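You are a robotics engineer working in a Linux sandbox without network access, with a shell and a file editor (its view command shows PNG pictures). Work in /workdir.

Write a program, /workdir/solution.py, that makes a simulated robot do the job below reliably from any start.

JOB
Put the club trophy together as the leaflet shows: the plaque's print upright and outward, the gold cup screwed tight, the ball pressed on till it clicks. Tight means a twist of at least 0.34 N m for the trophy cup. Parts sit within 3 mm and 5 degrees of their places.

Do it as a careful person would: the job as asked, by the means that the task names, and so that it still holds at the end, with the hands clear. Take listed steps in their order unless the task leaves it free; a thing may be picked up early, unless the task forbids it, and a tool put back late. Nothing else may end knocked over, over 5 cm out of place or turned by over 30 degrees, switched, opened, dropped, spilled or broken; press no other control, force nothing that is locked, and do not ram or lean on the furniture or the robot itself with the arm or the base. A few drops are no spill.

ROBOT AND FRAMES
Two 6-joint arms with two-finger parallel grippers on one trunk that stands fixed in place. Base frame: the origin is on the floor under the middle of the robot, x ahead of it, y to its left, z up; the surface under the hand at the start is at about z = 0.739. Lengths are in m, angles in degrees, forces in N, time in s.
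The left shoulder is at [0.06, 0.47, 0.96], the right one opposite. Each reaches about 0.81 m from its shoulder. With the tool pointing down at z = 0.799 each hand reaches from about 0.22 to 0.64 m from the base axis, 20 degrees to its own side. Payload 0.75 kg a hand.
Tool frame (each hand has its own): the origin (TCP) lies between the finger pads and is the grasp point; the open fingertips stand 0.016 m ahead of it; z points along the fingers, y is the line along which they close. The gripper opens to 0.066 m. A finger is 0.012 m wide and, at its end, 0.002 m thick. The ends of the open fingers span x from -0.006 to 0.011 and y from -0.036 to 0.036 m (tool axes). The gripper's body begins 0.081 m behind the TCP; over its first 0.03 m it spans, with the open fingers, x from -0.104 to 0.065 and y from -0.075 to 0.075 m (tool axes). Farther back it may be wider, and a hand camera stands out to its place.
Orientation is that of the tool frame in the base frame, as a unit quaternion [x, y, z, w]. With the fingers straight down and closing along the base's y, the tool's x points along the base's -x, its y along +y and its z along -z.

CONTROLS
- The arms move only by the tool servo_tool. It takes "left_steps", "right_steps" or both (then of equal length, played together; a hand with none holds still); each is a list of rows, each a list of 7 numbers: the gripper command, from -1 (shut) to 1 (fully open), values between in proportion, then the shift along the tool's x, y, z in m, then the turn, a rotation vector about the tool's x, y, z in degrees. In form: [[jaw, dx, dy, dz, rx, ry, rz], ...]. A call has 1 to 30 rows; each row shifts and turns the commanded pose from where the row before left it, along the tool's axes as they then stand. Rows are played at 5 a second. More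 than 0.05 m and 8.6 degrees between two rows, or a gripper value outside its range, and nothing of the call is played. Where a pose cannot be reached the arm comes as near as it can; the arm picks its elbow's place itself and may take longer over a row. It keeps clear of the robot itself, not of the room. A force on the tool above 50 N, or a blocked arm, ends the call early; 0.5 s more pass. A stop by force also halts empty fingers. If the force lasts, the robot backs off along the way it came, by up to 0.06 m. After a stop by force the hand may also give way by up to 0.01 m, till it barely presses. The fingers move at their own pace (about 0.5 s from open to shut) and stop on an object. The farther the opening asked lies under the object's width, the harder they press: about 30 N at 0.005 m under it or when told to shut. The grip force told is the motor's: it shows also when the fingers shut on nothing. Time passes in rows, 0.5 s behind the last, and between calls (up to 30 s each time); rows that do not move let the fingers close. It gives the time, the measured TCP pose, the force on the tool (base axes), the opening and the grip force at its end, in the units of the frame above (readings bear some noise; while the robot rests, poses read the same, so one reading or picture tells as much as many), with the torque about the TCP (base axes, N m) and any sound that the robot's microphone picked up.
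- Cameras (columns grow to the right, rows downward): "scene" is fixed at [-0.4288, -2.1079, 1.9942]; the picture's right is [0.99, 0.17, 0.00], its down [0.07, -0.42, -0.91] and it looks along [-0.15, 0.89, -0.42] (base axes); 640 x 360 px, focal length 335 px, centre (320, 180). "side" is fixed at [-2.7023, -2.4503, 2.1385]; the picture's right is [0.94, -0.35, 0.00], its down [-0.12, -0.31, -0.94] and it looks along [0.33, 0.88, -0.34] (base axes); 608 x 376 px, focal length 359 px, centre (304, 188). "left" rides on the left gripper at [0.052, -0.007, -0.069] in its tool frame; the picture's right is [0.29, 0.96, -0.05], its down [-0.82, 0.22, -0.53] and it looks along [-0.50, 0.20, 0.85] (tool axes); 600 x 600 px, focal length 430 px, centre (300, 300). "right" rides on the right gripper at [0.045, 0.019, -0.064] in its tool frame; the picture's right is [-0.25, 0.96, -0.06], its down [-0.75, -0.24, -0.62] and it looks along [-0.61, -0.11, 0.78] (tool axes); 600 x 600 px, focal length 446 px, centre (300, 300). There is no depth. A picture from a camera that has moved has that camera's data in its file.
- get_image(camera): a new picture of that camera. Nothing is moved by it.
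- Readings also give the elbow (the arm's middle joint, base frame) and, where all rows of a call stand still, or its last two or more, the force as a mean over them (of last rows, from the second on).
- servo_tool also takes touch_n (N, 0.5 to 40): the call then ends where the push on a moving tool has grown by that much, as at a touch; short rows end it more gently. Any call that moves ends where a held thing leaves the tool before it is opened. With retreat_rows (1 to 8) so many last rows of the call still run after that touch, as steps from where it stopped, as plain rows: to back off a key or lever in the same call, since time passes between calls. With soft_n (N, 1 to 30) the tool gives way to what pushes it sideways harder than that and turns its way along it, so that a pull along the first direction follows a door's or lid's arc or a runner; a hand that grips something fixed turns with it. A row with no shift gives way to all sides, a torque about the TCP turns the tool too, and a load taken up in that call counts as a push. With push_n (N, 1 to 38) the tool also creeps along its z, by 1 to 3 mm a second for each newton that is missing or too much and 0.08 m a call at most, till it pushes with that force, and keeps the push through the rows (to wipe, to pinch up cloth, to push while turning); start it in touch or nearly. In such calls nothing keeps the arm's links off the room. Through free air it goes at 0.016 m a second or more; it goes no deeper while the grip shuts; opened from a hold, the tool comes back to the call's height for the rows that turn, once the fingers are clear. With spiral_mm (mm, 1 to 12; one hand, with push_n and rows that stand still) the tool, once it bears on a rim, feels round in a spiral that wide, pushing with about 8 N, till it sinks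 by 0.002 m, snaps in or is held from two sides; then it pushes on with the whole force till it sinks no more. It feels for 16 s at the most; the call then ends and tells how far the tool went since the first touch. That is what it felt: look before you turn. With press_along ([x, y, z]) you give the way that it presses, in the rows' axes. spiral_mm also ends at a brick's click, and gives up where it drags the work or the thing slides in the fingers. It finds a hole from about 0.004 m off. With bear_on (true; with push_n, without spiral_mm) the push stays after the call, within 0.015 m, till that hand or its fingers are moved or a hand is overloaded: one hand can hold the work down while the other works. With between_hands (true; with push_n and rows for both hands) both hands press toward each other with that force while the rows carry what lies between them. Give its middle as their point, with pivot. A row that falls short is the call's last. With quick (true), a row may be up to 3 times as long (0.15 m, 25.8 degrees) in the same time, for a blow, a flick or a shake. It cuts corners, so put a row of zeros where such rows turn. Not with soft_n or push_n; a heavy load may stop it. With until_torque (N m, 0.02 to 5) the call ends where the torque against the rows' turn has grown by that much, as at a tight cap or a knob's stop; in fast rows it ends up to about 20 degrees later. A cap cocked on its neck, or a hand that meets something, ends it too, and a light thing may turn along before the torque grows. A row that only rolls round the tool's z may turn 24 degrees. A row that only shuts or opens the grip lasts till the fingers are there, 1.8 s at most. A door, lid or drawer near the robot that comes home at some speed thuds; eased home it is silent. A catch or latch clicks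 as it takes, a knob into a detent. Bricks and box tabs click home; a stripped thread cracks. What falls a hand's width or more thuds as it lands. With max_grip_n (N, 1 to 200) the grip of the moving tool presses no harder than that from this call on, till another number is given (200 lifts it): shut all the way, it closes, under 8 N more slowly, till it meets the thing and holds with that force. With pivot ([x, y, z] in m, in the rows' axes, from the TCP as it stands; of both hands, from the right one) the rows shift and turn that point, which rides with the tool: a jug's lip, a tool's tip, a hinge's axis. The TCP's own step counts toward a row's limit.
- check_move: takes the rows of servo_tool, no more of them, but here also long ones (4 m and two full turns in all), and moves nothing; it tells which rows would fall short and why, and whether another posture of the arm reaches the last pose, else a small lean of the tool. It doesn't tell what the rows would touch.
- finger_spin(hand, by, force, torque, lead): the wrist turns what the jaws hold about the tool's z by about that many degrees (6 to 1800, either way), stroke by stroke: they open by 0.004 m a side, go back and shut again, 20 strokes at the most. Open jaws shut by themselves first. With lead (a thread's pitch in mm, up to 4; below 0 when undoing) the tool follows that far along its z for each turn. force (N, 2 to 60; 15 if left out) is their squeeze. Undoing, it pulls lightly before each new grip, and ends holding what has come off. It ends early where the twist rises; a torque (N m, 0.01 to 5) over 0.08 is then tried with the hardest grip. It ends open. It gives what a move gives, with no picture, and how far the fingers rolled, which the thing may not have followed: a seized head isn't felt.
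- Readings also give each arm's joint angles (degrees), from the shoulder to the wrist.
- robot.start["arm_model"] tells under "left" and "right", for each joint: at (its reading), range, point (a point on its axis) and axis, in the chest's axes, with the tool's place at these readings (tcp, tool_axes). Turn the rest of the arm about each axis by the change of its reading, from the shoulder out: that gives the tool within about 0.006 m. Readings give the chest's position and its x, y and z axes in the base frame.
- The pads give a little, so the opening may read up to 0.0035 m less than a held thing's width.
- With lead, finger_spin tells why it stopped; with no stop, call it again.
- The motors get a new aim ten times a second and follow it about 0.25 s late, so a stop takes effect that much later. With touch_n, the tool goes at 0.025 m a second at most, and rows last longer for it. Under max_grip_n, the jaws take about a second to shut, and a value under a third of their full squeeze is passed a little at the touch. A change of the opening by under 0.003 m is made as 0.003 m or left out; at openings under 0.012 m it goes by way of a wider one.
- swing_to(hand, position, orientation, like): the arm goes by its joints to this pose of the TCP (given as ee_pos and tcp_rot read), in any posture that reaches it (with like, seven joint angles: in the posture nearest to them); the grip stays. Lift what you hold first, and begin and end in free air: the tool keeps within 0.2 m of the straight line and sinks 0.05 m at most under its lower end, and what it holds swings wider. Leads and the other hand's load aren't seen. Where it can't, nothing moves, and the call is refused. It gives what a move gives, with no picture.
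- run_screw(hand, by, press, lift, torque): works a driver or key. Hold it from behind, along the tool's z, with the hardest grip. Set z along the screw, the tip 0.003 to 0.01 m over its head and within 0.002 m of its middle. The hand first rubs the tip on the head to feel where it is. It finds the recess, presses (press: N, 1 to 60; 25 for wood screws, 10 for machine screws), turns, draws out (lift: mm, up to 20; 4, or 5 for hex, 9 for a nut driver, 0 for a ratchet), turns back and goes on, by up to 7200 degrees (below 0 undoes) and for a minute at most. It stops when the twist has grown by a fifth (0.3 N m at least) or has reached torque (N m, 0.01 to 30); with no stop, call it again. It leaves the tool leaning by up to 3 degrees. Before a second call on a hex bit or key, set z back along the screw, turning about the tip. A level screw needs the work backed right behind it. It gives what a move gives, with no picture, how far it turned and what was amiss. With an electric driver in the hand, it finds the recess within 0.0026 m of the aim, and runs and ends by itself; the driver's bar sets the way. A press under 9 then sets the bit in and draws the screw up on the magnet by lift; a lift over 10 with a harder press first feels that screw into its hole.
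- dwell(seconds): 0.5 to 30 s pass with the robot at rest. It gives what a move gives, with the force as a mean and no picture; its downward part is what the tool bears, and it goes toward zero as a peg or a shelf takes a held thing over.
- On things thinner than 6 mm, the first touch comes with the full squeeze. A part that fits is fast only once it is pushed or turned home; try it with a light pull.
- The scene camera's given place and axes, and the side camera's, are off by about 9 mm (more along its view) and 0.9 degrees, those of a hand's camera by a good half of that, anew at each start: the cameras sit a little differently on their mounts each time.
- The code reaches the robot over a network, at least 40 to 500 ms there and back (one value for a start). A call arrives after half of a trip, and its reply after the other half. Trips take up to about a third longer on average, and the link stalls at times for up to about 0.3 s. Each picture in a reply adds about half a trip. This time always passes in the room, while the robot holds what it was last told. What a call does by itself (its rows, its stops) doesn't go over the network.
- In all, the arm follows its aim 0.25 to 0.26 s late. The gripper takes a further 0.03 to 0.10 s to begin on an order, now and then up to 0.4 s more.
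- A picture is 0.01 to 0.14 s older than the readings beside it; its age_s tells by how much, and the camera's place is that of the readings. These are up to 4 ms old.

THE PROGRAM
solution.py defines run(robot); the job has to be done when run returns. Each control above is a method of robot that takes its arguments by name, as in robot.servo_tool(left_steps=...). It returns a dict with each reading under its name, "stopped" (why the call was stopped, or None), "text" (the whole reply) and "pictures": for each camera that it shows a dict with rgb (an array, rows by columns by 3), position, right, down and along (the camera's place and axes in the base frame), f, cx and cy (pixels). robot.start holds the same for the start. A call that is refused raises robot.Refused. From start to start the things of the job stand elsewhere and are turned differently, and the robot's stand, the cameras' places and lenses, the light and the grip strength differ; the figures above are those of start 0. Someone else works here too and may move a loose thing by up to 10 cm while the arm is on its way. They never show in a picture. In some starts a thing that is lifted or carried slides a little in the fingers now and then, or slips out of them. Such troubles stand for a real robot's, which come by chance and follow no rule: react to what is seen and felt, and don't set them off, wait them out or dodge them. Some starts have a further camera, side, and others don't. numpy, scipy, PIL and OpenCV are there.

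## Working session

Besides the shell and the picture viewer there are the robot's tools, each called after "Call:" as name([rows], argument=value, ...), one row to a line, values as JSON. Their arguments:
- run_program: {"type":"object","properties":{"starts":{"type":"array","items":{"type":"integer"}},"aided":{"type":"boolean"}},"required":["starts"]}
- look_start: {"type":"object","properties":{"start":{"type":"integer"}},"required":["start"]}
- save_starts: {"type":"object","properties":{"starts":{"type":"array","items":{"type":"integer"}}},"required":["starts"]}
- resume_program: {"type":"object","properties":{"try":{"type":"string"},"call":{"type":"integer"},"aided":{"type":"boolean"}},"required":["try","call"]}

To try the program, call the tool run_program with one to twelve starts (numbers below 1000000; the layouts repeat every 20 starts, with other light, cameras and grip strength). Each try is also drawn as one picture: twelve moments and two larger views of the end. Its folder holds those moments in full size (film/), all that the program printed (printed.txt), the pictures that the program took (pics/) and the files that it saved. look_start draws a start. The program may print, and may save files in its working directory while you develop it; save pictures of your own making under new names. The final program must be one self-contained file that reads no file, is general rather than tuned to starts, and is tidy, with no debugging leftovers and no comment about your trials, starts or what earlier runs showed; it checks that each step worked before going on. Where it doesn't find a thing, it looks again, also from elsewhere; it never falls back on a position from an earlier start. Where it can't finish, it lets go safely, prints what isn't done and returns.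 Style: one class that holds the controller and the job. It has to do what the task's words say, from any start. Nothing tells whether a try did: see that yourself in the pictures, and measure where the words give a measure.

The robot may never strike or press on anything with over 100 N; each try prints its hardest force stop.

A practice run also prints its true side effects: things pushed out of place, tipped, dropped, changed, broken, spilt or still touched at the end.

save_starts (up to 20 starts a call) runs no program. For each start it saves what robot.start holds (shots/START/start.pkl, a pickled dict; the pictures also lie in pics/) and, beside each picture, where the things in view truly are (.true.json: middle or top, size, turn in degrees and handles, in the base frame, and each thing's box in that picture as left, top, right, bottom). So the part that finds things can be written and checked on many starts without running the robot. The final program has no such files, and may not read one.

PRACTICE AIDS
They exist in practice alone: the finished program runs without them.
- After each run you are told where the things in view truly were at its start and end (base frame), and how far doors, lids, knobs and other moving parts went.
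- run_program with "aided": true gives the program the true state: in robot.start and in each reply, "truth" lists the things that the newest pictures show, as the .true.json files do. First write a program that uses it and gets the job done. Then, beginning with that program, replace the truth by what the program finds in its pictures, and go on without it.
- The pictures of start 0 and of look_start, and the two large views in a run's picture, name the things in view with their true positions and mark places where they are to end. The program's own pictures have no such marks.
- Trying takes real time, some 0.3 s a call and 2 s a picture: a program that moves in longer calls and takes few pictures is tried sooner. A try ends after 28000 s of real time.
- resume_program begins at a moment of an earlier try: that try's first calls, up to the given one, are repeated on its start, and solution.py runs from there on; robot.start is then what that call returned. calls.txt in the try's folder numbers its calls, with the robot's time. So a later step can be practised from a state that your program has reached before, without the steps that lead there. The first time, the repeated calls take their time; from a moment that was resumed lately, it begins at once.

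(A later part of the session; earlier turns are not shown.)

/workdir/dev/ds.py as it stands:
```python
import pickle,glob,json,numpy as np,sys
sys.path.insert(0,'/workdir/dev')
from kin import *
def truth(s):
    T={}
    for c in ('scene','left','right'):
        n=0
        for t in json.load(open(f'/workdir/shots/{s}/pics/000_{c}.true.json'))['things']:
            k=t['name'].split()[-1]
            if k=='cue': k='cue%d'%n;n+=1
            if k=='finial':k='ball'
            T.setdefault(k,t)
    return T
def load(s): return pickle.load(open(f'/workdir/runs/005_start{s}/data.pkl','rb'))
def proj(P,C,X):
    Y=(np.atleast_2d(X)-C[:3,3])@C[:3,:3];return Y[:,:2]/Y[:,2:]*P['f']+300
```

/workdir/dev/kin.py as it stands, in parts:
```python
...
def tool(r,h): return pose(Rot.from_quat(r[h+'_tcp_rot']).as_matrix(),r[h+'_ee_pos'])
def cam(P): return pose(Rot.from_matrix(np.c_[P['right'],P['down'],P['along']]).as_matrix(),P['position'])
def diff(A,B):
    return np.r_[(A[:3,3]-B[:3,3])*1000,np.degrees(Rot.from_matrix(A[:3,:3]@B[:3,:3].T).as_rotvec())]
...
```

```bash
cd /workdir; mkdir -p src
cat > src/a_geom.py <<'EOF'
import itertools
from types import SimpleNamespace as Record

import cv2
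import numpy as np
from scipy.spatial import ConvexHull
from scipy.spatial.transform import Rotation

MM = 1e-3
DEG = np.pi / 180
EX, EY, EZ = np.eye(3)


# ---------------------------------------------------------------- poses

def pose(R=np.eye(3), p=(0, 0, 0)):
    T = np.eye(4)
    T[:3, :3], T[:3, 3] = R, p
    return T


def shift(x=0.0, y=0.0, z=0.0):
    return pose(p=(x, y, z))


def inv(T):
    return pose(T[:3, :3].T, -T[:3, :3].T @ T[:3, 3])


def apply(T, points):
    return np.asarray(points) @ T[:3, :3].T + T[:3, 3]


def unit(v):
    return v / (np.linalg.norm(v, axis=-1, keepdims=True) + 1e-12)


def rot_x(a):
    c, s = np.cos(a), np.sin(a)
    return np.array([[1, 0, 0], [0, c, -s], [0, s, c]])


def rot_y(a):
    c, s = np.cos(a), np.sin(a)
    return np.array([[c, 0, s], [0, 1, 0], [-s, 0, c]])


def rot_z(a):
    c, s = np.cos(a), np.sin(a)
    return np.array([[c, -s, 0], [s, c, 0], [0, 0, 1]])


def rot(vector):
    return cv2.Rodrigues(np.asarray(vector, float))[0]


def rot_between(a, b):
    """The smallest rotation that takes the unit vector a to b."""
    axis = np.cross(a, b)
    return rot(unit(axis) * np.arctan2(np.linalg.norm(axis), a @ b))


def angle(a, b):
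    return np.arccos(np.clip(unit(a) @ unit(b), -1, 1))


def nudged(T, step):
    """T shifted by step[:3] and turned about its own origin by step[3:], in its parent's axes."""
    return pose(rot(step[3:]) @ T[:3, :3], T[:3, 3] + step[:3])


def offset(A, B):
    """The step that nudges B to A."""
    return np.r_[A[:3, 3] - B[:3, 3], Rotation.from_matrix(A[:3, :3] @ B[:3, :3].T).as_rotvec()]
EOF
cat > src/b_shapes.py <<'EOF'
# ---------------------------------------------------------------- shapes
# A shape is a list of convex pieces, given in mm. Each piece has samples of its sharp edges
# (point, tangent, two face normals, length, weight), samples of its round walls from which the
# outline follows, spots of known colour, and the corners of its hull.

def line(a, b, n1, n2, weight=1.0):
    a, b = np.array(a, float), np.array(b, float)
    length = np.linalg.norm(b - a)
    n = int(length / 1.13) + 1
    points = a + (np.arange(n)[:, None] + 0.5) / n * (b - a)
    return np.c_[points, np.tile(np.r_[unit(b - a), n1, n2, length / n, weight], (n, 1))]


def block(corners, weight=1.0, foot=1.0, spots=(), lines=()):
    """A six-faced solid; corners[i][j][k] lies on the low or high side in x, y and z."""
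    c = np.array(corners, float)
    middle = c.mean((0, 1, 2))

    def normal(axis, side):
        f = np.take(c, side, axis)
        n = unit(np.cross(f[1, 1] - f[0, 0], f[1, 0] - f[0, 1]))
        return n * np.sign(n @ (f.mean((0, 1)) - middle))

    edges = list(lines)
    for along, i, j in itertools.product(range(3), (0, 1), (0, 1)):
        u, v = [a for a in range(3) if a != along]
        a, b = np.moveaxis(c, along, 0)[:, i, j]
        edges.append(line(a, b, normal(u, i), normal(v, j), weight * (foot if (v, j) == (2, 0) else 1)))
    return Record(edges=np.vstack(edges), walls=np.zeros((0, 11)), spots=list(spots), hull=c.reshape(8, 3))


def box(xs, ys, zs, **options):
    return block([[[(x, y, z) for z in zs] for y in ys] for x in xs], **options)


def lathe(profile, rings=(), holes=(), spots=(), frame=np.eye(4), weight=1.0):
    """A turned solid. profile: (r, z) from the foot up; rings: (index, weight) of its visible circles;
    holes: (r, z, normal r, normal z) of circles at a bore; spots: (colour, r, z, normal r, normal z)."""
    p = np.array(profile, float)
    R = frame[:3, :3]
    run = np.diff(p, axis=0)
    normals = np.vstack([(0, -1), unit(run[:, ::-1] * (1, -1)), (0, 1)])

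    def around(r, z, n):
        a = np.arange(n) * 2 * np.pi / n
        return np.c_[r * np.cos(a), r * np.sin(a), np.full(n, z)]

    def circle(r, z, n1, n2, w):
        n = 16 * int(r / 3.07 + 2)
        return np.c_[apply(frame, around(r, z, n)), np.cross(EZ, around(1, 0, n)) @ R.T, around(*n1, n) @ R.T,
                     around(*n2, n) @ R.T, np.tile((2 * np.pi * r / n, w), (n, 1))]

    edges = [np.zeros((0, 14))] + [circle(*p[i], normals[i], normals[i + 1], w) for i, w in rings]
    edges += [circle(r, z, (nr, nz), (nr, nz), 1) for r, z, nr, nz in holes]
    walls = []
    for start, step, normal in zip(p, run, normals[1:]):
        length = np.linalg.norm(step)
        n = int(length / 0.83) + 1
        for r, z in start + (np.arange(n)[:, None] + 0.5) / n * step:
            walls.append(np.r_[apply(frame, (0, 0, z)), R[:, 2], r, normal, length / n, weight])
    marks = [(colour, point, normal) for colour, r, z, nr, nz in spots
             for point, normal in zip(apply(frame, around(r, z, 7)), around(nr, nz, 7) @ R.T)]
    hull = apply(frame, np.vstack([around(r, z, 12) for r, z in p]))
    return Record(edges=np.vstack(edges), walls=np.array(walls), spots=marks, hull=hull)


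def directions(n):
    """n directions spread evenly over the sphere."""
    z = 1 - (2 * np.arange(n) + 1) / n
    a = np.arange(n) * np.pi * (3 - 5 ** 0.5)
    return np.c_[np.sqrt(1 - z * z) * np.cos(a), np.sqrt(1 - z * z) * np.sin(a), z]


def globe(radius, colour):
    return Record(edges=np.zeros((0, 14)), walls=np.zeros((0, 11)), hull=radius * directions(60),
                  spots=[(colour, radius * d, d) for d in directions(24)])


def shape(pieces, sphere=0.0):
    edges, walls = np.vstack([p.edges for p in pieces]), np.vstack([p.walls for p in pieces])
    edges[:, [0, 1, 2, 12]] *= MM
    walls[:, [0, 1, 2, 6, 9]] *= MM
    spots = [(i, *spot) for i, p in enumerate(pieces) for spot in p.spots]
    corners = np.vstack([p.hull for p in pieces]) * MM
    return Record(
        edges=edges, walls=walls, sphere=sphere * MM, corners=corners, middle=(corners.min(0) + corners.max(0)) / 2,
        edge_piece=np.repeat(range(len(pieces)), [len(p.edges) for p in pieces]),
        wall_piece=np.repeat(range(len(pieces)), [len(p.walls) for p in pieces]),
        spot_piece=np.array([s[0] for s in spots], int), spot_colour=np.array([COLOURS.index(s[1]) for s in spots], int),
        spots=np.array([s[2] for s in spots]).reshape(-1, 3) * MM,
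        spot_normals=np.array([s[3] for s in spots]).reshape(-1, 3),
        hulls=[p.hull * MM for p in pieces],
        planes=[np.unique(ConvexHull(p.hull * MM).equations.round(6), axis=0) for p in pieces])


COLOURS = ("red", "blue", "gold", "mirror", "dark", "pale", "wood", "stone")


def outline(form, eye):
    """All candidate outline samples of a shape seen from eye: points, tangents, lengths, weights, pieces.
    The weight of a sample that faces away is zero."""
    e, w = form.edges, form.walls
    sight = unit(eye - e[:, :3])
    f1, f2 = (sight * e[:, 6:9]).sum(1), (sight * e[:, 9:12]).sum(1)
    crease = np.where(np.minimum(f1, f2) > 0, 0.6, 1.0)
    parts = [(e[:, :3], e[:, 3:6], e[:, 12], e[:, 13] * crease * (np.maximum(f1, f2) > 0.03), form.edge_piece)]
    axis, r, nr, nz = w[:, 3:6], w[:, 6:7], w[:, 7:8], w[:, 8:9]
    height = ((eye - w[:, :3]) * axis).sum(1, keepdims=True)
    out = eye - w[:, :3] - height * axis
    cos = (nr * r - nz * height) / (nr * np.linalg.norm(out, axis=1, keepdims=True) + 1e-9)
    sin = np.sqrt(np.clip(1 - cos * cos, 0, 1))
    for side in (-1, 1):
        radial = cos * unit(out) + side * sin * np.cross(axis, unit(out))
        parts.append((w[:, :3] + r * radial, nr * axis - nz * radial, w[:, 9] / np.maximum(sin[:, 0], 0.3),
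                      w[:, 10] * (sin[:, 0] > 0.1), form.wall_piece))
    if form.sphere:
        a, k = np.arange(160) * np.pi / 80, form.sphere / np.linalg.norm(eye)
        radial = np.c_[np.cos(a), np.sin(a), 0 * a] @ rot_between(EZ, unit(eye)).T
        parts.append((form.sphere * (k * unit(eye) + np.sqrt(max(1 - k * k, 0)) * radial), np.cross(unit(eye), radial),
                      np.full(160, form.sphere * np.pi / 80), np.ones(160), np.zeros(160, int)))
    return [np.concatenate(column) for column in zip(*parts)]


def hidden(form, eye, points, own=None, margin=-0.3 * MM):
    """Which points the shape, grown by margin, hides from eye. A point's own piece does not count."""
    result = np.zeros(len(points), bool)
    rays = points - eye
    for i, planes in enumerate(form.planes):
        start = planes[:, :3] @ eye + planes[:, 3] - margin
        rate = rays @ planes[:, :3].T + 1e-12
        cross = -start / rate
        enter = np.where(rate < 0, cross, 0).max(1)
        leave = np.where(rate > 0, cross, 1).min(1)
        hit = np.maximum(enter, 0) < np.minimum(leave, 1)
        result |= hit if own is None else hit & (own != i)
    return result
EOF
cat > src/d_vision.py <<'EOF'
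# ---------------------------------------------------------------- fitting shapes to pictures
# Here a pose T takes a shape, at its nominal size, into the camera's frame.

BINS = 8


def ramp(x, zero, one):
    return np.clip((x - zero) / (one - zero), 0, 1)


def prepare(picture):
    """A picture with its gradients and half-size maps: one for each edge direction and each colour."""
    rgb = picture["rgb"].astype(np.float32)
    small = cv2.resize(cv2.GaussianBlur(rgb, (0, 0), 1.0), None, fx=0.5, fy=0.5, interpolation=cv2.INTER_AREA)
    plain = small[(small.min(2) > 0.6 * small.max(2)) & (small.max(2) > 70)]
    white = np.median(plain, axis=0) if len(plain) > 500 else np.full(3, 150.0)
    opponent = np.array([[0.33, 0.34, 0.33], [0.6, -0.6, 0], [0.35, 0.35, -0.7]], np.float32)
    smooth = cv2.GaussianBlur(rgb ** 0.8 @ opponent.T * np.float32(190 / white.mean() ** 0.8), (0, 0), 0.7)
    gx, gy = (cv2.Scharr(smooth, cv2.CV_32F, *d) / 32 for d in ((1, 0), (0, 1)))
    xx, yy, xy = (cv2.GaussianBlur((a * b).sum(2), (0, 0), 0.7) for a, b in ((gx, gx), (gy, gy), (gx, gy)))
    strength = np.hypot(xx - yy, 2 * xy) ** 0.5
    heading = np.arctan2(2 * xy, xx - yy)
    grain = max(2.5 * np.median(strength), 1.5)
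    response = strength ** 2 / (strength ** 2 + (1.5 * grain) ** 2)
    maps = []
    for k in range(BINS):
        m = cv2.dilate(response * ramp(np.cos(heading - np.float32(2 * np.pi * k / BINS)), 0.55, 0.88), np.ones((3, 3)))
        maps.append(cv2.GaussianBlur(m[::2, ::2], (0, 0), 0.9))
    balanced = (small / white ** 0.7 / white.mean() ** 0.3).astype(np.float32)
    hue, sat, val = cv2.split(cv2.cvtColor(balanced, cv2.COLOR_RGB2HSV))
    around = cv2.medianBlur(np.clip(val * 100, 0, 255).astype(np.uint8), 101) / np.float32(100) + 0.01

    def near(h, full, none):
        return ramp(np.abs((hue - h + 180) % 360 - 180), none, full)

    lit = ramp(val * sat, 0.05, 0.12)
    gold = near(38, 17, 27) * ramp(sat, 0.3, 0.5) * lit
    colours = dict(red=near(0, 10, 18) * ramp(sat, 0.55, 0.75) * lit, blue=near(212, 22, 35) * ramp(sat, 0.2, 0.4) * lit,
                   gold=gold, mirror=np.maximum(gold, near(35, 25, 60) * ramp(small[..., 0], 205, 235) * 0.8),
                   dark=ramp(val, 0.7, 0.45), pale=ramp(sat, 0.3, 0.2) * ramp(val / around, 0.9, 1.15) * ramp(val, 0.5, 0.7),
                   wood=near(30, 25, 40) * ramp(sat, 0.14, 0.26) * ramp(val, 0.25, 0.45),
                   stone=np.maximum(ramp(val, 0.9, 0.6), 0.5 * ramp(val, 1.15, 1.4)) * ramp(sat * val, 0.3, 0.2))
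    return Record(gx=gx, gy=gy, grain=grain, maps=np.array(maps + [colours[c] for c in COLOURS], np.float32),
                  f=picture["f"], centre=np.array([picture["cx"], picture["cy"]]) - 0.5,
                  free=np.ones(rgb.shape[:2], bool), rgb=picture["rgb"])


def project(view, points):
    return points[..., :2] / np.maximum(points[..., 2:], 1e-3) * view.f + view.centre


def in_sight(view, points):
    """Which points of the camera's frame fall on an uncovered part of the picture."""
    rows, columns = view.free.shape
    u, v = np.round(project(view, points)).astype(int).T
    inside = (points[:, 2] > 0.01) & (u > 2) & (v > 2) & (u < columns - 3) & (v < rows - 3)
    return inside & view.free[np.clip(v, 0, rows - 1), np.clip(u, 0, columns - 1)]


def unhidden(view, form, T, points, pieces, screens):
    """Which points of the shape are in plain view; screens lists the (shape, pose) of other things."""
    seen = in_sight(view, apply(T, points))
    seen[seen] = ~hidden(form, inv(T)[:3, 3], points[seen], pieces[seen])
    for other, place in screens:
        back = inv(place)
        seen[seen] = ~hidden(other, back[:3, 3], apply(back @ T, points[seen]))
    return seen


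def trace(view, form, T, screens=(), count=260):
    """About count visible outline samples, spaced evenly in the picture, and the share that is visible."""
    points, tangents, lengths, weights, pieces = outline(form, inv(T)[:3, 3])
    P = apply(T, points)
    span = np.linalg.norm(project(view, P + tangents @ T[:3, :3].T * lengths[:, None]) - project(view, P), axis=1)
    span = np.minimum(span, 12) * (weights > 0) * np.maximum(weights, 1)
    spacing = max(span.sum() / count, 2.0)
    chosen = np.flatnonzero(np.diff(np.r_[0, np.cumsum(span)] // spacing) > 0)
    index = chosen[unhidden(view, form, T, points[chosen], pieces[chosen], screens)]
    return Record(index=index, points=points[index], tangents=tangents[index], weights=np.minimum(weights[index], 1),
                  pieces=pieces[index], spacing=spacing, share=len(index) / max(len(chosen), 1))


def imaged(view, samples, T):
    """The samples' pixels and normals, and how far they move along these as T is nudged."""
    P = apply(T, samples.points)
    pixels = project(view, P)
    along = unit(project(view, P + samples.tangents @ T[:3, :3].T * 1e-4) - pixels)
    normals = along[:, ::-1] * (1, -1)
    g = np.c_[normals, -(normals * P[:, :2]).sum(1) / P[:, 2]] * view.f / P[:, 2:]
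    return pixels, normals, np.c_[g, np.cross(P - T[:3, 3], g)]


def edge_peaks(view, pixels, normals, reach):
    """Distances and strengths (0 to 1) of the picture's edges along each normal."""
    steps = np.arange(-reach - 1, reach + 2, 0.75, dtype=np.float32)
    u, v = (pixels[:, None] + steps[:, None] * normals[:, None]).astype(np.float32).transpose(2, 0, 1)
    gx, gy = (cv2.remap(g, u, v, cv2.INTER_CUBIC) for g in (view.gx, view.gy))
    nx, ny = normals[:, 0, None, None], normals[:, 1, None, None]
    across, along = ((gx * nx + gy * ny) ** 2).sum(2), ((gx * ny - gy * nx) ** 2).sum(2)
    m = np.sqrt(across)
    before, here, after = m[:, :-2], m[:, 1:-1], m[:, 2:]
    peak = (here > before) & (here >= after)
    distance = steps[1:-1] + 0.375 * peak * (before - after) / np.minimum(before - 2 * here + after, -1e-6)
    clean = np.maximum(across - 3 * along, 0)[:, 1:-1]
    return distance, peak * clean / (clean + view.grain ** 2) * (here / (here.max(1, keepdims=True) + 1e-6)) ** 0.3


def colour_spots(view, form, T, screens=()):
    """Pixels and map numbers of the visible spots of known colour."""
    facing = (unit(inv(T)[:3, 3] - form.spots) * form.spot_normals).sum(1) > 0.25
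    facing[facing] = unhidden(view, form, T, form.spots[facing], form.spot_piece[facing], screens)
    return project(view, apply(T, form.spots[facing])), BINS + form.spot_colour[facing]


def colour_match(view, form, T, screens=()):
    """How well each colour that should show does show."""
    pixels, layers = colour_spots(view, form, T, screens)
    u, v = np.round(pixels / 2 - 0.25).astype(int).T
    values = view.maps[layers, v, u]
    return {COLOURS[k - BINS]: float(values[layers == k].mean()) for k in np.unique(layers)}


def refine(view, form, T, prior, precision, screens=(), widths=(4, 2.5, 1.5, 1, 0.8)):
    """Draws the outline onto the picture's edges. Gives None if too little of the shape is in view."""
    for width in widths:
        samples = trace(view, form, T, screens)
        if len(samples.index) < 12:
            return None
        pixels, normals, J = imaged(view, samples, T)
        distance, strength = edge_peaks(view, pixels, normals, 2 * width + 1)
        rows, step, away = np.arange(len(J)), np.zeros(6), offset(T, prior)
        for _ in range(4):
            miss = distance - (J @ step)[:, None]
            pull = strength / (1 + (miss / width / 1.5) ** 2) ** 2
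            best = pull.argmax(1)
            w = samples.weights * pull[rows, best] * min(samples.spacing / 10, 1) / (0.45 * width) ** 2
            information = J.T @ (J * w[:, None])
            gradient = J.T @ (w * distance[rows, best])
            step = np.linalg.solve(information + precision, gradient - precision @ away)
        T = nudged(T, step)
    support = pull[rows, best]
    away = offset(T, prior)
    return Record(pose=T, information=information, gradient=gradient - information @ step, share=samples.share,
                  support=np.average(support, weights=samples.weights), length=samples.weights.sum() * samples.spacing,
                  surprise=away @ precision @ away, colours=colour_match(view, form, T, screens),
                  samples=samples, supports=support, misses=miss[rows, best])


def slide(view, form, T, reach, screens=(), spread=None):
    """Slides the shape's outline and colours over the picture by up to reach pixels.
    Gives the best match and the pose moved there; spread is the covariance of the shift, if known."""
    samples = trace(view, form, T, screens, 90)
    if len(samples.index) < 8:
        return 0.0, T
    pixels, normals, _ = imaged(view, samples, T)
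    layers = np.round(np.arctan2(normals[:, 1], normals[:, 0]) * BINS / np.pi).astype(int) % BINS
    weights = samples.weights / (samples.weights.sum() + 4)
    spots, colours = colour_spots(view, form, T, screens)
    if len(colours):
        kinds, which, counts = np.unique(colours, return_inverse=True, return_counts=True)
        pixels, layers = np.r_[pixels, spots], np.r_[layers, colours]
        weights = np.r_[weights, 0.5 / len(kinds) / counts[which]]
    n = int(reach / 2) + 1
    total = np.zeros((2 * n + 1, 2 * n + 1), np.float32)
    for layer, (u, v), w in zip(layers, np.round(pixels / 2).astype(int), weights.astype(np.float32)):
        top, left = max(n - v, 0), max(n - u, 0)
        patch = view.maps[layer, v - n + top:v + n + 1, u - n + left:u + n + 1]
        total[top:top + patch.shape[0], left:left + patch.shape[1]] += w * patch
    moves = 2 * np.dstack(np.meshgrid(np.arange(-n, n + 1), np.arange(-n, n + 1))).reshape(-1, 2)
    total = total.ravel()
    if spread is not None:
        total = total - 0.006 * (moves @ np.linalg.inv(spread) * moves).sum(1)
    middle = apply(T, form.middle)
    return total.max(), shift(*moves[total.argmax()] * middle[2] / view.f) @ T


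def merit(fit):
    colour = np.mean(list(fit.colours.values())) if fit.colours else 0.6
    return (fit.support + 0.4 * colour) * fit.length / (fit.length + 15) - 0.004 * fit.surprise


def locate(view, form, prior, covariance, screens=(), tries=24):
    """The best fit of a shape that is expected at prior, as far from it as the covariance allows."""
    covariance = covariance + np.diag([1e-9] * 3 + [1e-7] * 3)
    middle = apply(prior, form.middle)
    if middle[2] < 0.03:
        return None
    g = np.c_[np.eye(2), -middle[:2] / middle[2]] * view.f / middle[2]
    J = np.c_[g, np.cross(middle - prior[:3, 3], g)]
    spread = J @ covariance @ J.T + 4 * np.eye(2)
    reach = min(3.2 * np.sqrt(spread.diagonal().max()), 130)
    gain = covariance @ J.T @ np.linalg.inv(spread)
    steps = np.random.default_rng(0).standard_normal((tries, 6)) @ np.linalg.cholesky(covariance).T
    steps[0] = 0
    steps -= steps @ J.T @ gain.T
    starts = sorted((slide(view, form, nudged(prior, s), reach, screens, spread) for s in steps), key=lambda s: -s[0])
    precision = np.linalg.inv(covariance)
    fits = [refine(view, form, T, prior, precision, screens) for T in [prior] + [T for _, T in starts[:1 + tries // 6]]]
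    fits = [f for f in fits if f]
    if not fits:
        return None
    return refine(view, form, max(fits, key=merit).pose, prior, precision, screens, (1.2, 0.8, 0.8))
EOF
cat > dev/pm.py <<'EOF'
# parametric models for calibration
import json,os
for f in ('a_geom','b_shapes','d_vision'): exec(open(f'/workdir/src/{f}.py').read())
P0=dict(
base=dict(D=57.6,H=38.7,ry=-14.3,ch=45.4,cr0=11.,cr1=9.7,rr=3.05,rh=122.7,sx=37.3,sz=67.1,st=21.,sr=7.6,si=6.5,sb=5.,sd=1.5,yl=28.5,yr=46.3,hx=44.1,hd=9.9,hz=38.7,lx=36.1,h0=3.,ix=40.6,i1=8.5,i0=1.8,le=6.5),
column=dict(h=60.,c=1.,ro=14.,ri=12.3,d=1.6,b0=52.,b1=56.,b2=4.,b3=8.),
disc=dict(h=12.,c=1.,ro=5.4,ri=3.7,d=1.6),
cup=dict(h=60.,ro=5.8,ri=4.2,d=1.6,fr=17.,fh=3.,sr=6.6,s0=13.,s1=22.,r1=14.,r2=20.3,r3=23.8,r4=25.3),
ball=dict(pr=3.9,L=28.3,c=1.),
plaque=dict(t=2.,h=50.,m=3.),
cue=dict(L=170.,r0=4.8,r1=4.5,r2=3.2,z1=60.,z2=63.,z3=162.,z4=167.),
stand=dict(x=25.,y=24.,h=5.,y2=13.,y1=2.6,h2=19.),
rack=dict(x=75.,y=20.,h=28.,r=5.5,d=55.),
finger=dict(x0=-6.,x1=6.,z0=16.,z1=16.,t0=2.,t1=2.,g=0.,X0=-20.,X1=20.,T0=15.,T1=15.,G0=0.,G1=0.,o0=0.,o1=0.,O0=0.,O1=0.),
)
if os.path.exists('/workdir/dev/params.json'):
    for k,v in json.load(open('/workdir/dev/params.json')).items(): P0[k].update({a:b for a,b in v.items() if a in P0[k]})
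def build(name,p,gap=66.):
    p=Record(**p)
    if name=='base':
        at=shift(0,p.ry,0)
        L=[box((-65,65),(-p.D,p.D),(0,p.H),foot=0.4,spots=[('stone',(x,y,p.H),EZ) for x in(-55,-25,25,55) for y in (-48,-15,15)]),
           lathe([(p.cr0,p.H),(p.cr1,p.ch)],[(0,1.5),(1,1.5)],frame=at,spots=[('mirror',7,p.ch,0,1)]),
           lathe([(p.rr,p.ch),(p.rr,p.rh-1),(p.rr-1,p.rh)],[(2,1)],frame=at)]
        for g,y in((-1,p.yl),(1,p.yr)):
            L.append(lathe([(p.sr,-27),(p.sr,0)],[(1,2)],[(p.sb,-p.sd,-.7,.7)],[('gold',p.sr,-12,1,0),('mirror',6.5,0,0,1)],pose(rot_y(-g*p.st*DEG),(g*p.sx,y,p.sz)),2))
            L.append(box(sorted((g*p.lx,g*p.hx)),(-p.D-p.hd,-p.D-p.i1),(p.h0,p.hz),spots=[('gold',(g*40,-p.D-p.hd,z),-EY) for z in (12,30)]))
            L.append(box(sorted((g*p.ix,g*p.hx)),(-p.D-p.hd+.4,-p.D),(p.h0,p.hz),spots=[('mirror',(g*42.5,-p.D-5,p.hz),EZ)]))
        L.append(box((-p.ix-1,p.ix+1),(-p.D-p.hd,-p.D),(p.h0,p.le),weight=.7))
        return shape(L)
    if name=='column':
        return shape([lathe([(20,p.c),(20,p.b2),(20,p.b3),(20,p.b0),(20,p.b1),(20,p.h-p.c),(20-p.c,p.h)],[(0,.4),(1,1),(2,1.5),(3,1.5),(4,1.5),(5,1)],[(p.ri,p.h-p.d,-.7,.7),(p.ro,p.h,0,1)],
            [('blue',20,20,1,0),('blue',20,42,1,0),('blue',16.5,60,0,1),('dark',7,58,0,1)])])
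    if name=='disc':
        return shape([lathe([(27,p.c),(27,p.h-p.c),(27-p.c,p.h)],[(0,.4),(1,1)],[(p.ri,p.h-p.d,-.7,.7),(p.ro,p.h,0,1)],[('pale',12,12,0,1),('pale',22,12,0,1),('dark',1,10.5,0,1)])])
    if name=='cup':
        return shape([lathe([(p.sr,p.s1),(p.r1,26),(p.r2,33),(p.r3,42),(p.r4,51),(26,p.h)],[(5,1)],[(p.ri,p.h-p.d,-.7,.7),(p.ro,p.h,0,1)],[('mirror',12,60,0,1),('mirror',22,60,0,1),('gold',24,44,1,-.2)]),
            lathe([(p.sr,p.s0),(p.sr,p.s1)]),lathe([(p.fr,0),(p.fr,p.fh),(p.sr,p.s0)],[(0,1),(1,.7)],spots=[('gold',13,7,.7,.7)])])
    if name=='ball':
        return shape([globe(17,'red'),lathe([(p.pr-p.c,-p.L),(p.pr,-p.L+p.c),(p.pr,-16.6)],[(0,2),(2,1)],spots=[('mirror',p.pr,-20,1,0),('mirror',p.pr,-25,1,0),('mirror',1.5,-p.L,0,-1)],weight=3)],17)
    if name=='plaque':
        c=[(-40+p.m,-p.t,p.m),(40-p.m,-p.t,p.m),(40-p.m,-p.t,p.h-p.m),(-40+p.m,-p.t,p.h-p.m)]
        return shape([box((-40,40),(-p.t,p.t),(0,p.h),spots=[('mirror',(x,-2,z),-EY) for x in(-32,-22,22,32) for z in(8,28,40)]+[('dark',(x,0,50),EZ) for x in (-30,-10,10,30)])])
    if name=='cue':
        r=lambda z:np.interp(z,[0,p.z1,p.L],[p.r0,p.r1,p.r2])
        return shape([lathe([(r(z),z) for z in (0,p.z1,p.z2,p.z3,p.z4,p.L)],[(0,2),(1,3),(2,1),(3,2),(4,2),(5,3)],spots=[('dark',4.6,40,1,0),('dark',4.6,52,1,0),('wood',4,85,1,0),('wood',3.6,130,1,0),('blue',1,170,0,1)])])
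    if name=='stand':
        return shape([box((-p.x,p.x),(-p.y,p.y),(0,p.h),foot=.5,spots=[('wood',(x,y,p.h),EZ) for x in(-18,0,18) for y in(-19,19)])]+[box((-p.x,p.x),sorted((g*p.y1,g*p.y2)),(p.h,p.h2),foot=.3,spots=[('wood',(x,g*8,p.h2),EZ) for x in(-18,0,18)]) for g in(-1,1)])
    if name=='rack':
        return shape([box((-p.x,p.x),(-p.y,p.y),(0,p.h),foot=.5,spots=[('wood',(x,y,p.h),EZ) for x in(-68,-28,28,68) for y in(-13,13)],lines=[lathe([(p.r,0),(p.r,1)],holes=[(p.r,p.h,0,1)],frame=shift(x)).edges for x in(-p.d,0,p.d)])])
    if name=='finger':
        Z=-25
        return shape([block([[[(p.X0,g*(gap/2+p.G0),Z),(p.x0,g*(gap/2+p.g),p.z0)],[(p.X0+p.O0,g*(gap/2+p.T0),Z),(p.x0+p.o0,g*(gap/2+p.t0),p.z0)]],
                             [[(p.X1,g*(gap/2+p.G1),Z),(p.x1,g*(gap/2+p.g),p.z1)],[(p.X1+p.O1,g*(gap/2+p.T1),Z),(p.x1+p.o1,g*(gap/2+p.t1),p.z1)]]],foot=0) for g in(-1,1)])
def overlay(view,form,fit,size=480,pad=12):
    px,_,_=imaged(view,fit.samples,fit.pose);c=(px.min(0)+px.max(0))/2;r=(px.max(0)-px.min(0)).max()/2+pad;k=size/2/r
    M=np.array([[-k,0,size/2+k*c[0]],[0,-k,size/2+k*c[1]]]);im=cv2.warpAffine(view.rgb,M,(size,size),flags=cv2.INTER_CUBIC)
    for q,s in zip(px@M[:,:2].T+M[:,2],fit.supports): cv2.circle(im,tuple(np.round(q*8).astype(int)),8,(0,255,0) if s>.4 else (255,0,255),-1,cv2.LINE_AA,3)
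    cv2.putText(im,'%.2f '%fit.support+' '.join('%s%.1f'%(a[:2],b) for a,b in fit.colours.items()),(3,14),0,.45,(255,255,0))
    return im
def sheet(ims,cols,out):
    while len(ims)%cols: ims=ims+[0*ims[0]]
    cv2.imwrite(out,np.vstack([np.hstack(ims[i:i+cols]) for i in range(0,len(ims),cols)])[...,::-1])
EOF
cat > dev/calib.py <<'EOF'
import sys,time;sys.path.insert(0,'/workdir/dev')
import ds,pickle
from pm import *
np.set_printoptions(precision=2,suppress=True,linewidth=200)
def world(T):
    s=np.mean([T['base']['size'][0]/.13,T['cue0']['size'][2]/.17]);tz=T['base']['foot_top_z'][0];W={}
    for k,t in T.items(): W[k]=pose(rot_z(t['yaw']*DEG),(*t['centre'][:2],t['foot_top_z'][0]))
    W['base']=W['base']@shift(0,.005*s)
    W['stand']=W['plaque']@shift(z=-.005*s);W['rack']=W['cue1']@shift(z=-.005*s)
    if 'ball' in T: W['ball'][2,3]=tz+.017*s
    return s,W
def cov(p,a): return np.diag([p*p]*3+[(a*DEG)**2]*3)
def solve(name,items,fixed=(),iters=4,sig=2.):
    p=P0[name];keys=[k for k in p if k not in fixed]
    for it in range(iters):
        cache={}
        def forms(gap):
            if gap not in cache: cache[gap]=(build(name,p,gap),[build(name,{**p,k:p[k]+1e-4},gap) for k in keys])
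            return cache[gap]
        H=np.eye(len(keys))/sig**2;b=np.zeros(len(keys));sup=[]
        for I in items:
            F,Fs=forms(getattr(I,'gap',66.))
            f=refine(I.view,F,I.fit.pose,I.prior,I.prec,I.screens,(3,2,1.5) if it<iters//2 else (1.5,1,.8))
            if f is None: continue
            I.fit=f;sup.append(f.support)
            if f.support<.3: continue
            _,_,J=imaged(I.view,f.samples,f.pose);eye=inv(f.pose)[:3,3];X=outline(F,eye)[0][f.samples.index]
            A=np.array([(((outline(G,eye)[0][f.samples.index]-X)/1e-4)@f.pose[:3,:3].T*J[:,:3]).sum(1) for G in Fs]).T
            w=f.supports*f.samples.weights*min(f.samples.spacing/10,1)/.4**2;r=f.misses
            K=np.linalg.inv(J.T@(J*w[:,None])+I.prec);B=A.T@(J*w[:,None])
            H+=A.T@(A*w[:,None])-B@K@B.T;b+=A.T@(w*r)-B@K@(J.T@(w*r)-I.prec@offset(f.pose,I.prior))
        d=np.linalg.solve(H,b)
        for k,v in zip(keys,d): p[k]+=float(v)
    print(name,len(items),'support',np.percentile(sup,[10,50,90]),{k:round(p[k],2) for k in p},'sd',np.sqrt(np.linalg.inv(H).diagonal()))
    allp=json.load(open('/workdir/dev/params.json')) if os.path.exists('/workdir/dev/params.json') else {}
    allp[name]=p;json.dump(allp,open('/workdir/dev/params.json','w'))
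if __name__=='__main__':
  for name in sys.argv[1:]:
    items=[];forms={k:build(k,P0[k]) for k in P0};t0=time.time()
    for st in (0,1,2,3,6,14):
        s,W=world(ds.truth(st))
        for d in ds.load(st):
            tag={'stand':'plaque','rack':'cue','ball':'finial'}.get(name,name)
            if not d['tag'].endswith(tag): continue
            v=prepare(d['pic']);C=inv(ds.cam(d['pic']))
            v.free=cv2.dilate(cv2.morphologyEx((v.rgb.max(2)<42).astype(np.uint8),cv2.MORPH_OPEN,np.ones((5,5))),np.ones((5,5)))==0;v.free[:230]=True
            rel={k:C@T for k,T in W.items() if k.rstrip('01') in forms}
            for T in rel.values(): T[:3,3]/=s
            for k in rel:
                if k.rstrip('01')!=name: continue
                pr=rel[k];cv=cov(.012,3);scr=[]
                if name=='ball':
                    fs=[locate(v,forms[name],pose(rot_between(EZ,a),pr[:3,3]),cov(.012,20),tries=4) for a in directions(14)];f=max([f for f in fs if f],key=merit);pr=f.pose;cv=cov(.012,20)
                else:
                    mate={'plaque':'stand','stand':'plaque','cue':'rack'}.get(name)
                    f=locate(v,forms[name],pr,cv)
                    if f and mate:
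                        scr=[(forms[mate],f.pose@inv(pr)@rel[mate])];f=refine(v,forms[name],f.pose,pr,np.linalg.inv(cv),scr)
                if f: items.append(Record(view=v,fit=f,prior=pr,prec=np.linalg.inv(cv),screens=scr,st=st,d=d))
    print(time.time()-t0)
    solve(name,items,fixed={'cue':['L'],'plaque':['m']}.get(name,()),iters=8)
    items.sort(key=lambda I:I.fit.support)
    sheet([overlay(I.view,forms[name],I.fit) for I in [items[int(i)] for i in np.linspace(0,len(items)-1,4)]],4,f'/tmp/c_{name}.png')
EOF
(python3 dev/calib.py base cup ball > /tmp/o1 2>&1 & python3 dev/calib.py column disc plaque cue stand rack; wait; cat /tmp/o1); python3 -c "
import cv2,numpy as np
cv2.imwrite('/tmp/a.png',np.vstack([cv2.imread(f'/tmp/c_{n}.png') for n in ('base','cup','stand','rack')]))"
```

```text
3.704308032989502
column 18 support [0.59 0.69 0.77] {'h': 61.13, 'c': 0.65, 'ro': 14.46, 'ri': 13.26, 'd': 2.36, 'b0': 52.04, 'b1': 56.6, 'b2': 3.43, 'b3': 7.91} sd [0.12 0.05 0.02 0.06 0.17 0.12 0.12 0.09 0.08]
3.0022599697113037
disc 18 support [0.74 0.78 0.86] {'h': 12.76, 'c': 1.45, 'ro': 4.95, 'ri': 3.37, 'd': 1.76} sd [0.2  0.09 0.03 0.03 0.13]
3.0113115310668945
plaque 18 support [0.74 0.84 0.9 ] {'t': 1.98, 'h': 49.99, 'm': 3.0} sd [0.01 0.29]
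4.7583887577056885
cue 36 support [0.59 0.71 0.77] {'L': 170.0, 'r0': 4.63, 'r1': 4.65, 'r2': 2.85, 'z1': 71.46, 'z2': 71.47, 'z3': 161.91, 'z4': 168.06} sd [0.06 0.03 0.03 0.38 0.38 0.07 0.05]
3.114280939102173
stand 18 support [0.39 0.51 0.67] {'x': 24.68, 'y': 24.44, 'h': 4.17, 'y2': 13.3, 'y1': 2.66, 'h2': 17.41} sd [0.32 0.31 0.1  0.17 0.04 0.24]
2.8384313583374023
rack 18 support [0.59 0.79 0.84] {'x': 84.85, 'y': 22.45, 'h': 27.65, 'r': 4.7, 'd': 60.3} sd [0.64 0.17 0.24 0.07 0.47]
13.90959882736206
base 60 support [0.61 0.69 0.74] {'D': 57.98, 'H': 39.57, 'ry': -14.17, 'ch': 46.92, 'cr0': 12.28, 'cr1': 10.76, 'rr': 2.88, 'rh': 123.62, 'sx': 36.87, 'sz': 67.96, 'st': 21.7, 'sr': 8.4, 'si': 6.5, 'sb': 5.32, 'sd': 1.43, 'yl': 28.25, 'yr': 46.4, 'hx': 45.03, 'hd': 9.51, 'hz': 39.4, 'lx': 37.0, 'h0': 1.88, 'ix': 41.13, 'i1': 9.41, 'i0': 1.8, 'le': 2.73} sd [0.01 0.04 0.01 0.05 0.02 0.01 0.01 0.07 0.01 0.05 0.06 0.01 2.   0.03 0.05 0.02 0.02 0.02 0.02 0.05 0.03 0.07 0.03 0.02 2.   0.08]
3.099621295928955
cup 18 support [0.76 0.82 0.89] {'h': 60.37, 'ro': 5.69, 'ri': 4.31, 'd': 1.62, 'fr': 17.89, 'fh': 3.58, 'sr': 7.11, 's0': 12.83, 's1': 23.08, 'r1': 12.72, 'r2': 20.83, 'r3': 24.36, 'r4': 25.22} sd [0.1  0.03 0.04 0.07 0.03 0.07 0.11 0.67 2.   0.21 0.08 0.04 0.03]
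8.19510531425476
ball 18 support [0.75 0.83 0.94] {'pr': 3.85, 'L': 27.88, 'c': 1.09} sd [0.05 0.17 0.13]
```

View /tmp/a.png

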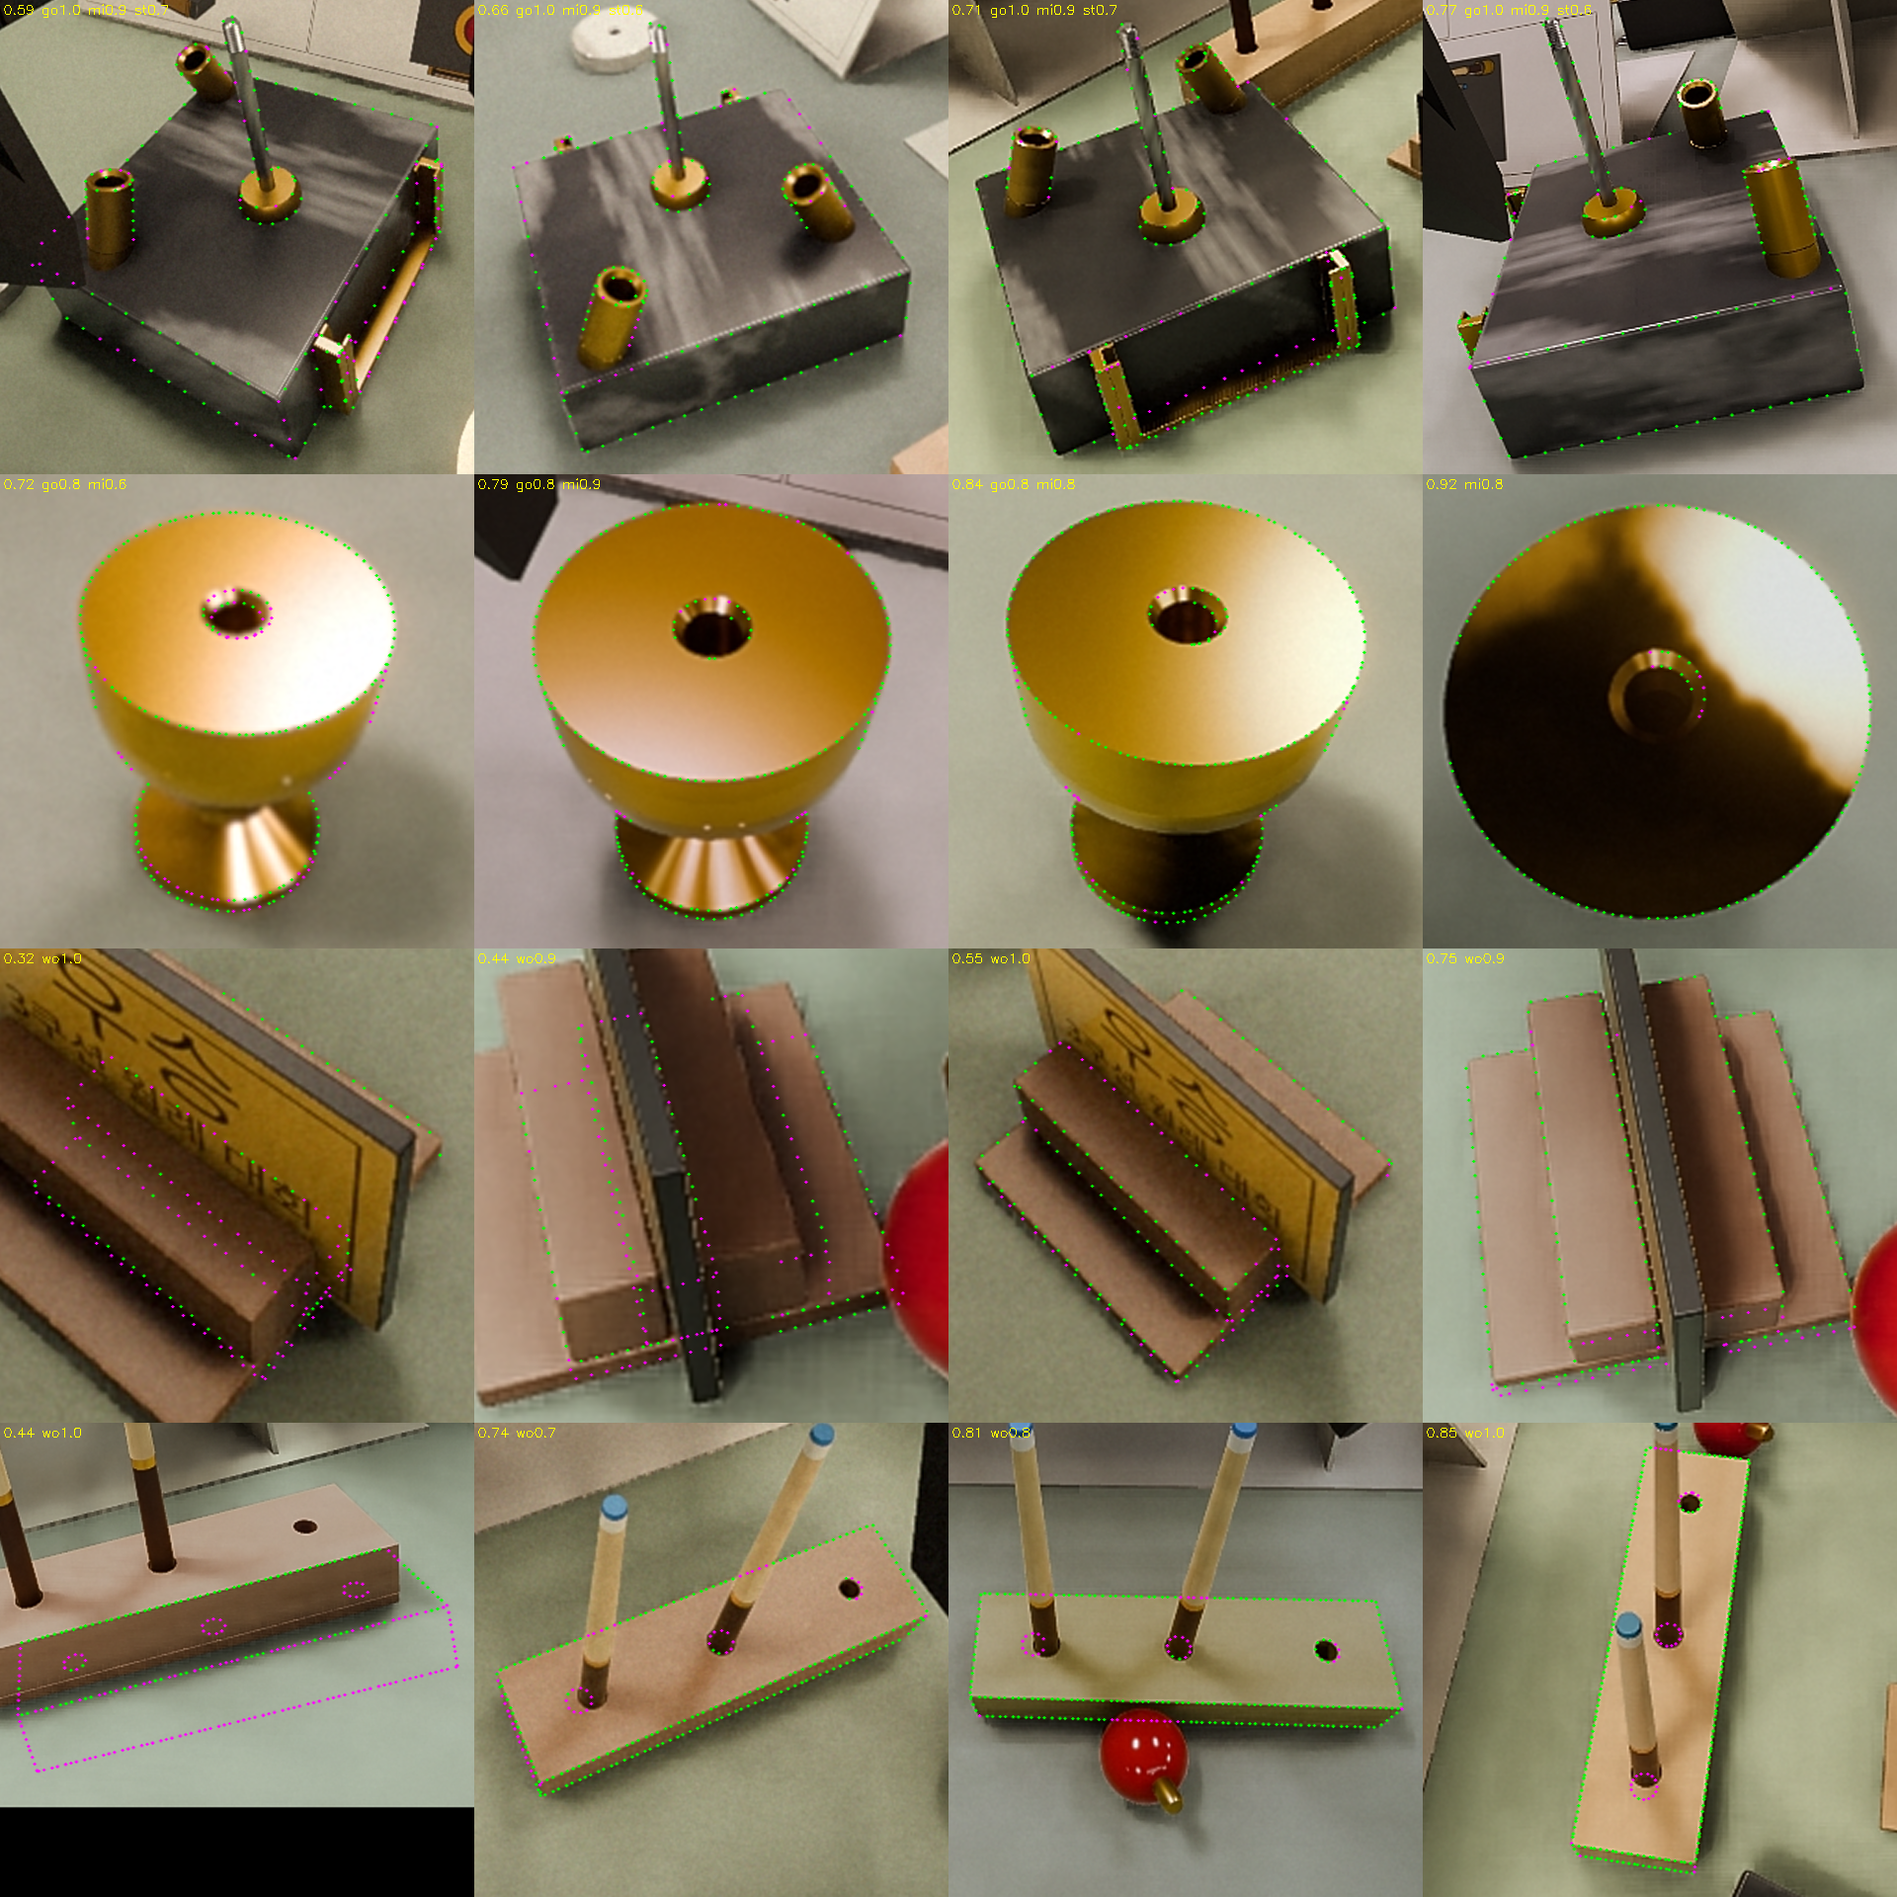

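```bash
cd /workdir; cat > /tmp/f.py <<'EOF'
import sys;sys.path.insert(0,'/workdir/dev')
from calib import *
# carve the inner-face plane and cross sections by averaging dark masks over all cameras
V=[]
for s in range(40):
    d=pickle.load(open(f'shots/{s}/start.pkl','rb'))
    for h in ('left','right'):
        P=d['pictures'][h];V.append((inv(ds.cam(P))@ds.tool(d,h),P['f'],(P['rgb'].max(2)<50).astype(np.float32),d[h+'_finger_gap']))
for st in (0,1,2,3,6,14):
    for d in ds.load(st):
        if d['tag']=='jaw':
            P=d['pic'];h=d['hand'];V.append((inv(ds.cam(P))@ds.tool(d['read'],h),P['f'],(P['rgb'].max(2)<50).astype(np.float32),d['read'][h+'_finger_gap']))
def occ(X):
    a=0;n=0
    for T,f,m,gap in V:
        for g in(-1,1):
            Y=X*MM;Y[...,1]=g*(Y[...,1]+gap/2);Y=apply(T,Y);uv=(Y[...,:2]/Y[...,2:]*f+299.5).astype(np.float32)
            a=a+cv2.remap(m,uv[...,0],uv[...,1],1);n=n+cv2.remap(m*0+1,uv[...,0],uv[...,1],1)
    im=cv2.cvtColor((255*(a/(n+1e-3))**2).astype(np.uint8),cv2.COLOR_GRAY2RGB);im[::50]=(255,0,0);im[:,::50]=(255,0,0);return im
u,v=np.meshgrid(np.arange(400)/5,np.arange(400)/5)
ims=[occ(np.dstack([u-40,0*u,v-55]))]+[occ(np.dstack([u-40,v-20,0*u+z])) for z in (10,-5,-20,-35)]
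sheet(ims,5,'/tmp/a.png')
d=pickle.load(open(f'shots/0/start.pkl','rb'))
for h,pts in (('left',[(1,216,281),(1,231,250),(1,193,0),(-1,518,354),(-1,517,313),(-1,600,175)]),('right',[(1,210,413),(1,205,367),(1,0,10),(-1,512,328),(-1,489,295),(-1,545,0)])):
    P=d['pictures'][h];X=inv(ds.tool(d,h))@ds.cam(P)
    for g,a,b in pts:
        r=X[:3,:3]@[(300-a)/P['f'],(300-b)/P['f'],1];print(h,g,(X[:3,3]+r*(g*.033-X[1,3])/r[1])*1000)
im=cv2.imread('runs/005_start2/pics/161_right.png')[::-1,::-1];im2=cv2.imread('runs/005_start2/pics/165_right.png')[::-1,::-1]
g=lambda a:(255*(cv2.resize(a,None,fx=3,fy=3,interpolation=2)/255.)**.6).astype(np.uint8)
b=np.hstack([g(im[260:500,160:400]),g(im2[260:500,160:400])]);a=cv2.imread('/tmp/a.png')
cv2.imwrite('/tmp/a.png',np.vstack([a,np.pad(b,((0,0),(0,2000-1440),(0,0)))]))
EOF
python3 /tmp/f.py
```

```text
left 1 [ 4.3 33.  12. ]
left 1 [-5.15 33.   11.95]
left 1 [-14.65  33.   -38.4 ]
left -1 [  6.23 -33.     9.87]
left -1 [ -4.46 -33.    11.57]
left -1 [ -9.65 -33.   -21.6 ]
right 1 [-4.19 33.   32.17]
right 1 [-18.53  33.    34.92]
right 1 [ -4.85  33.   -50.93]
right -1 [  4.09 -33.    14.13]
right -1 [ -5.12 -33.    14.21]
right -1 [-17.51 -33.   -38.54]
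```

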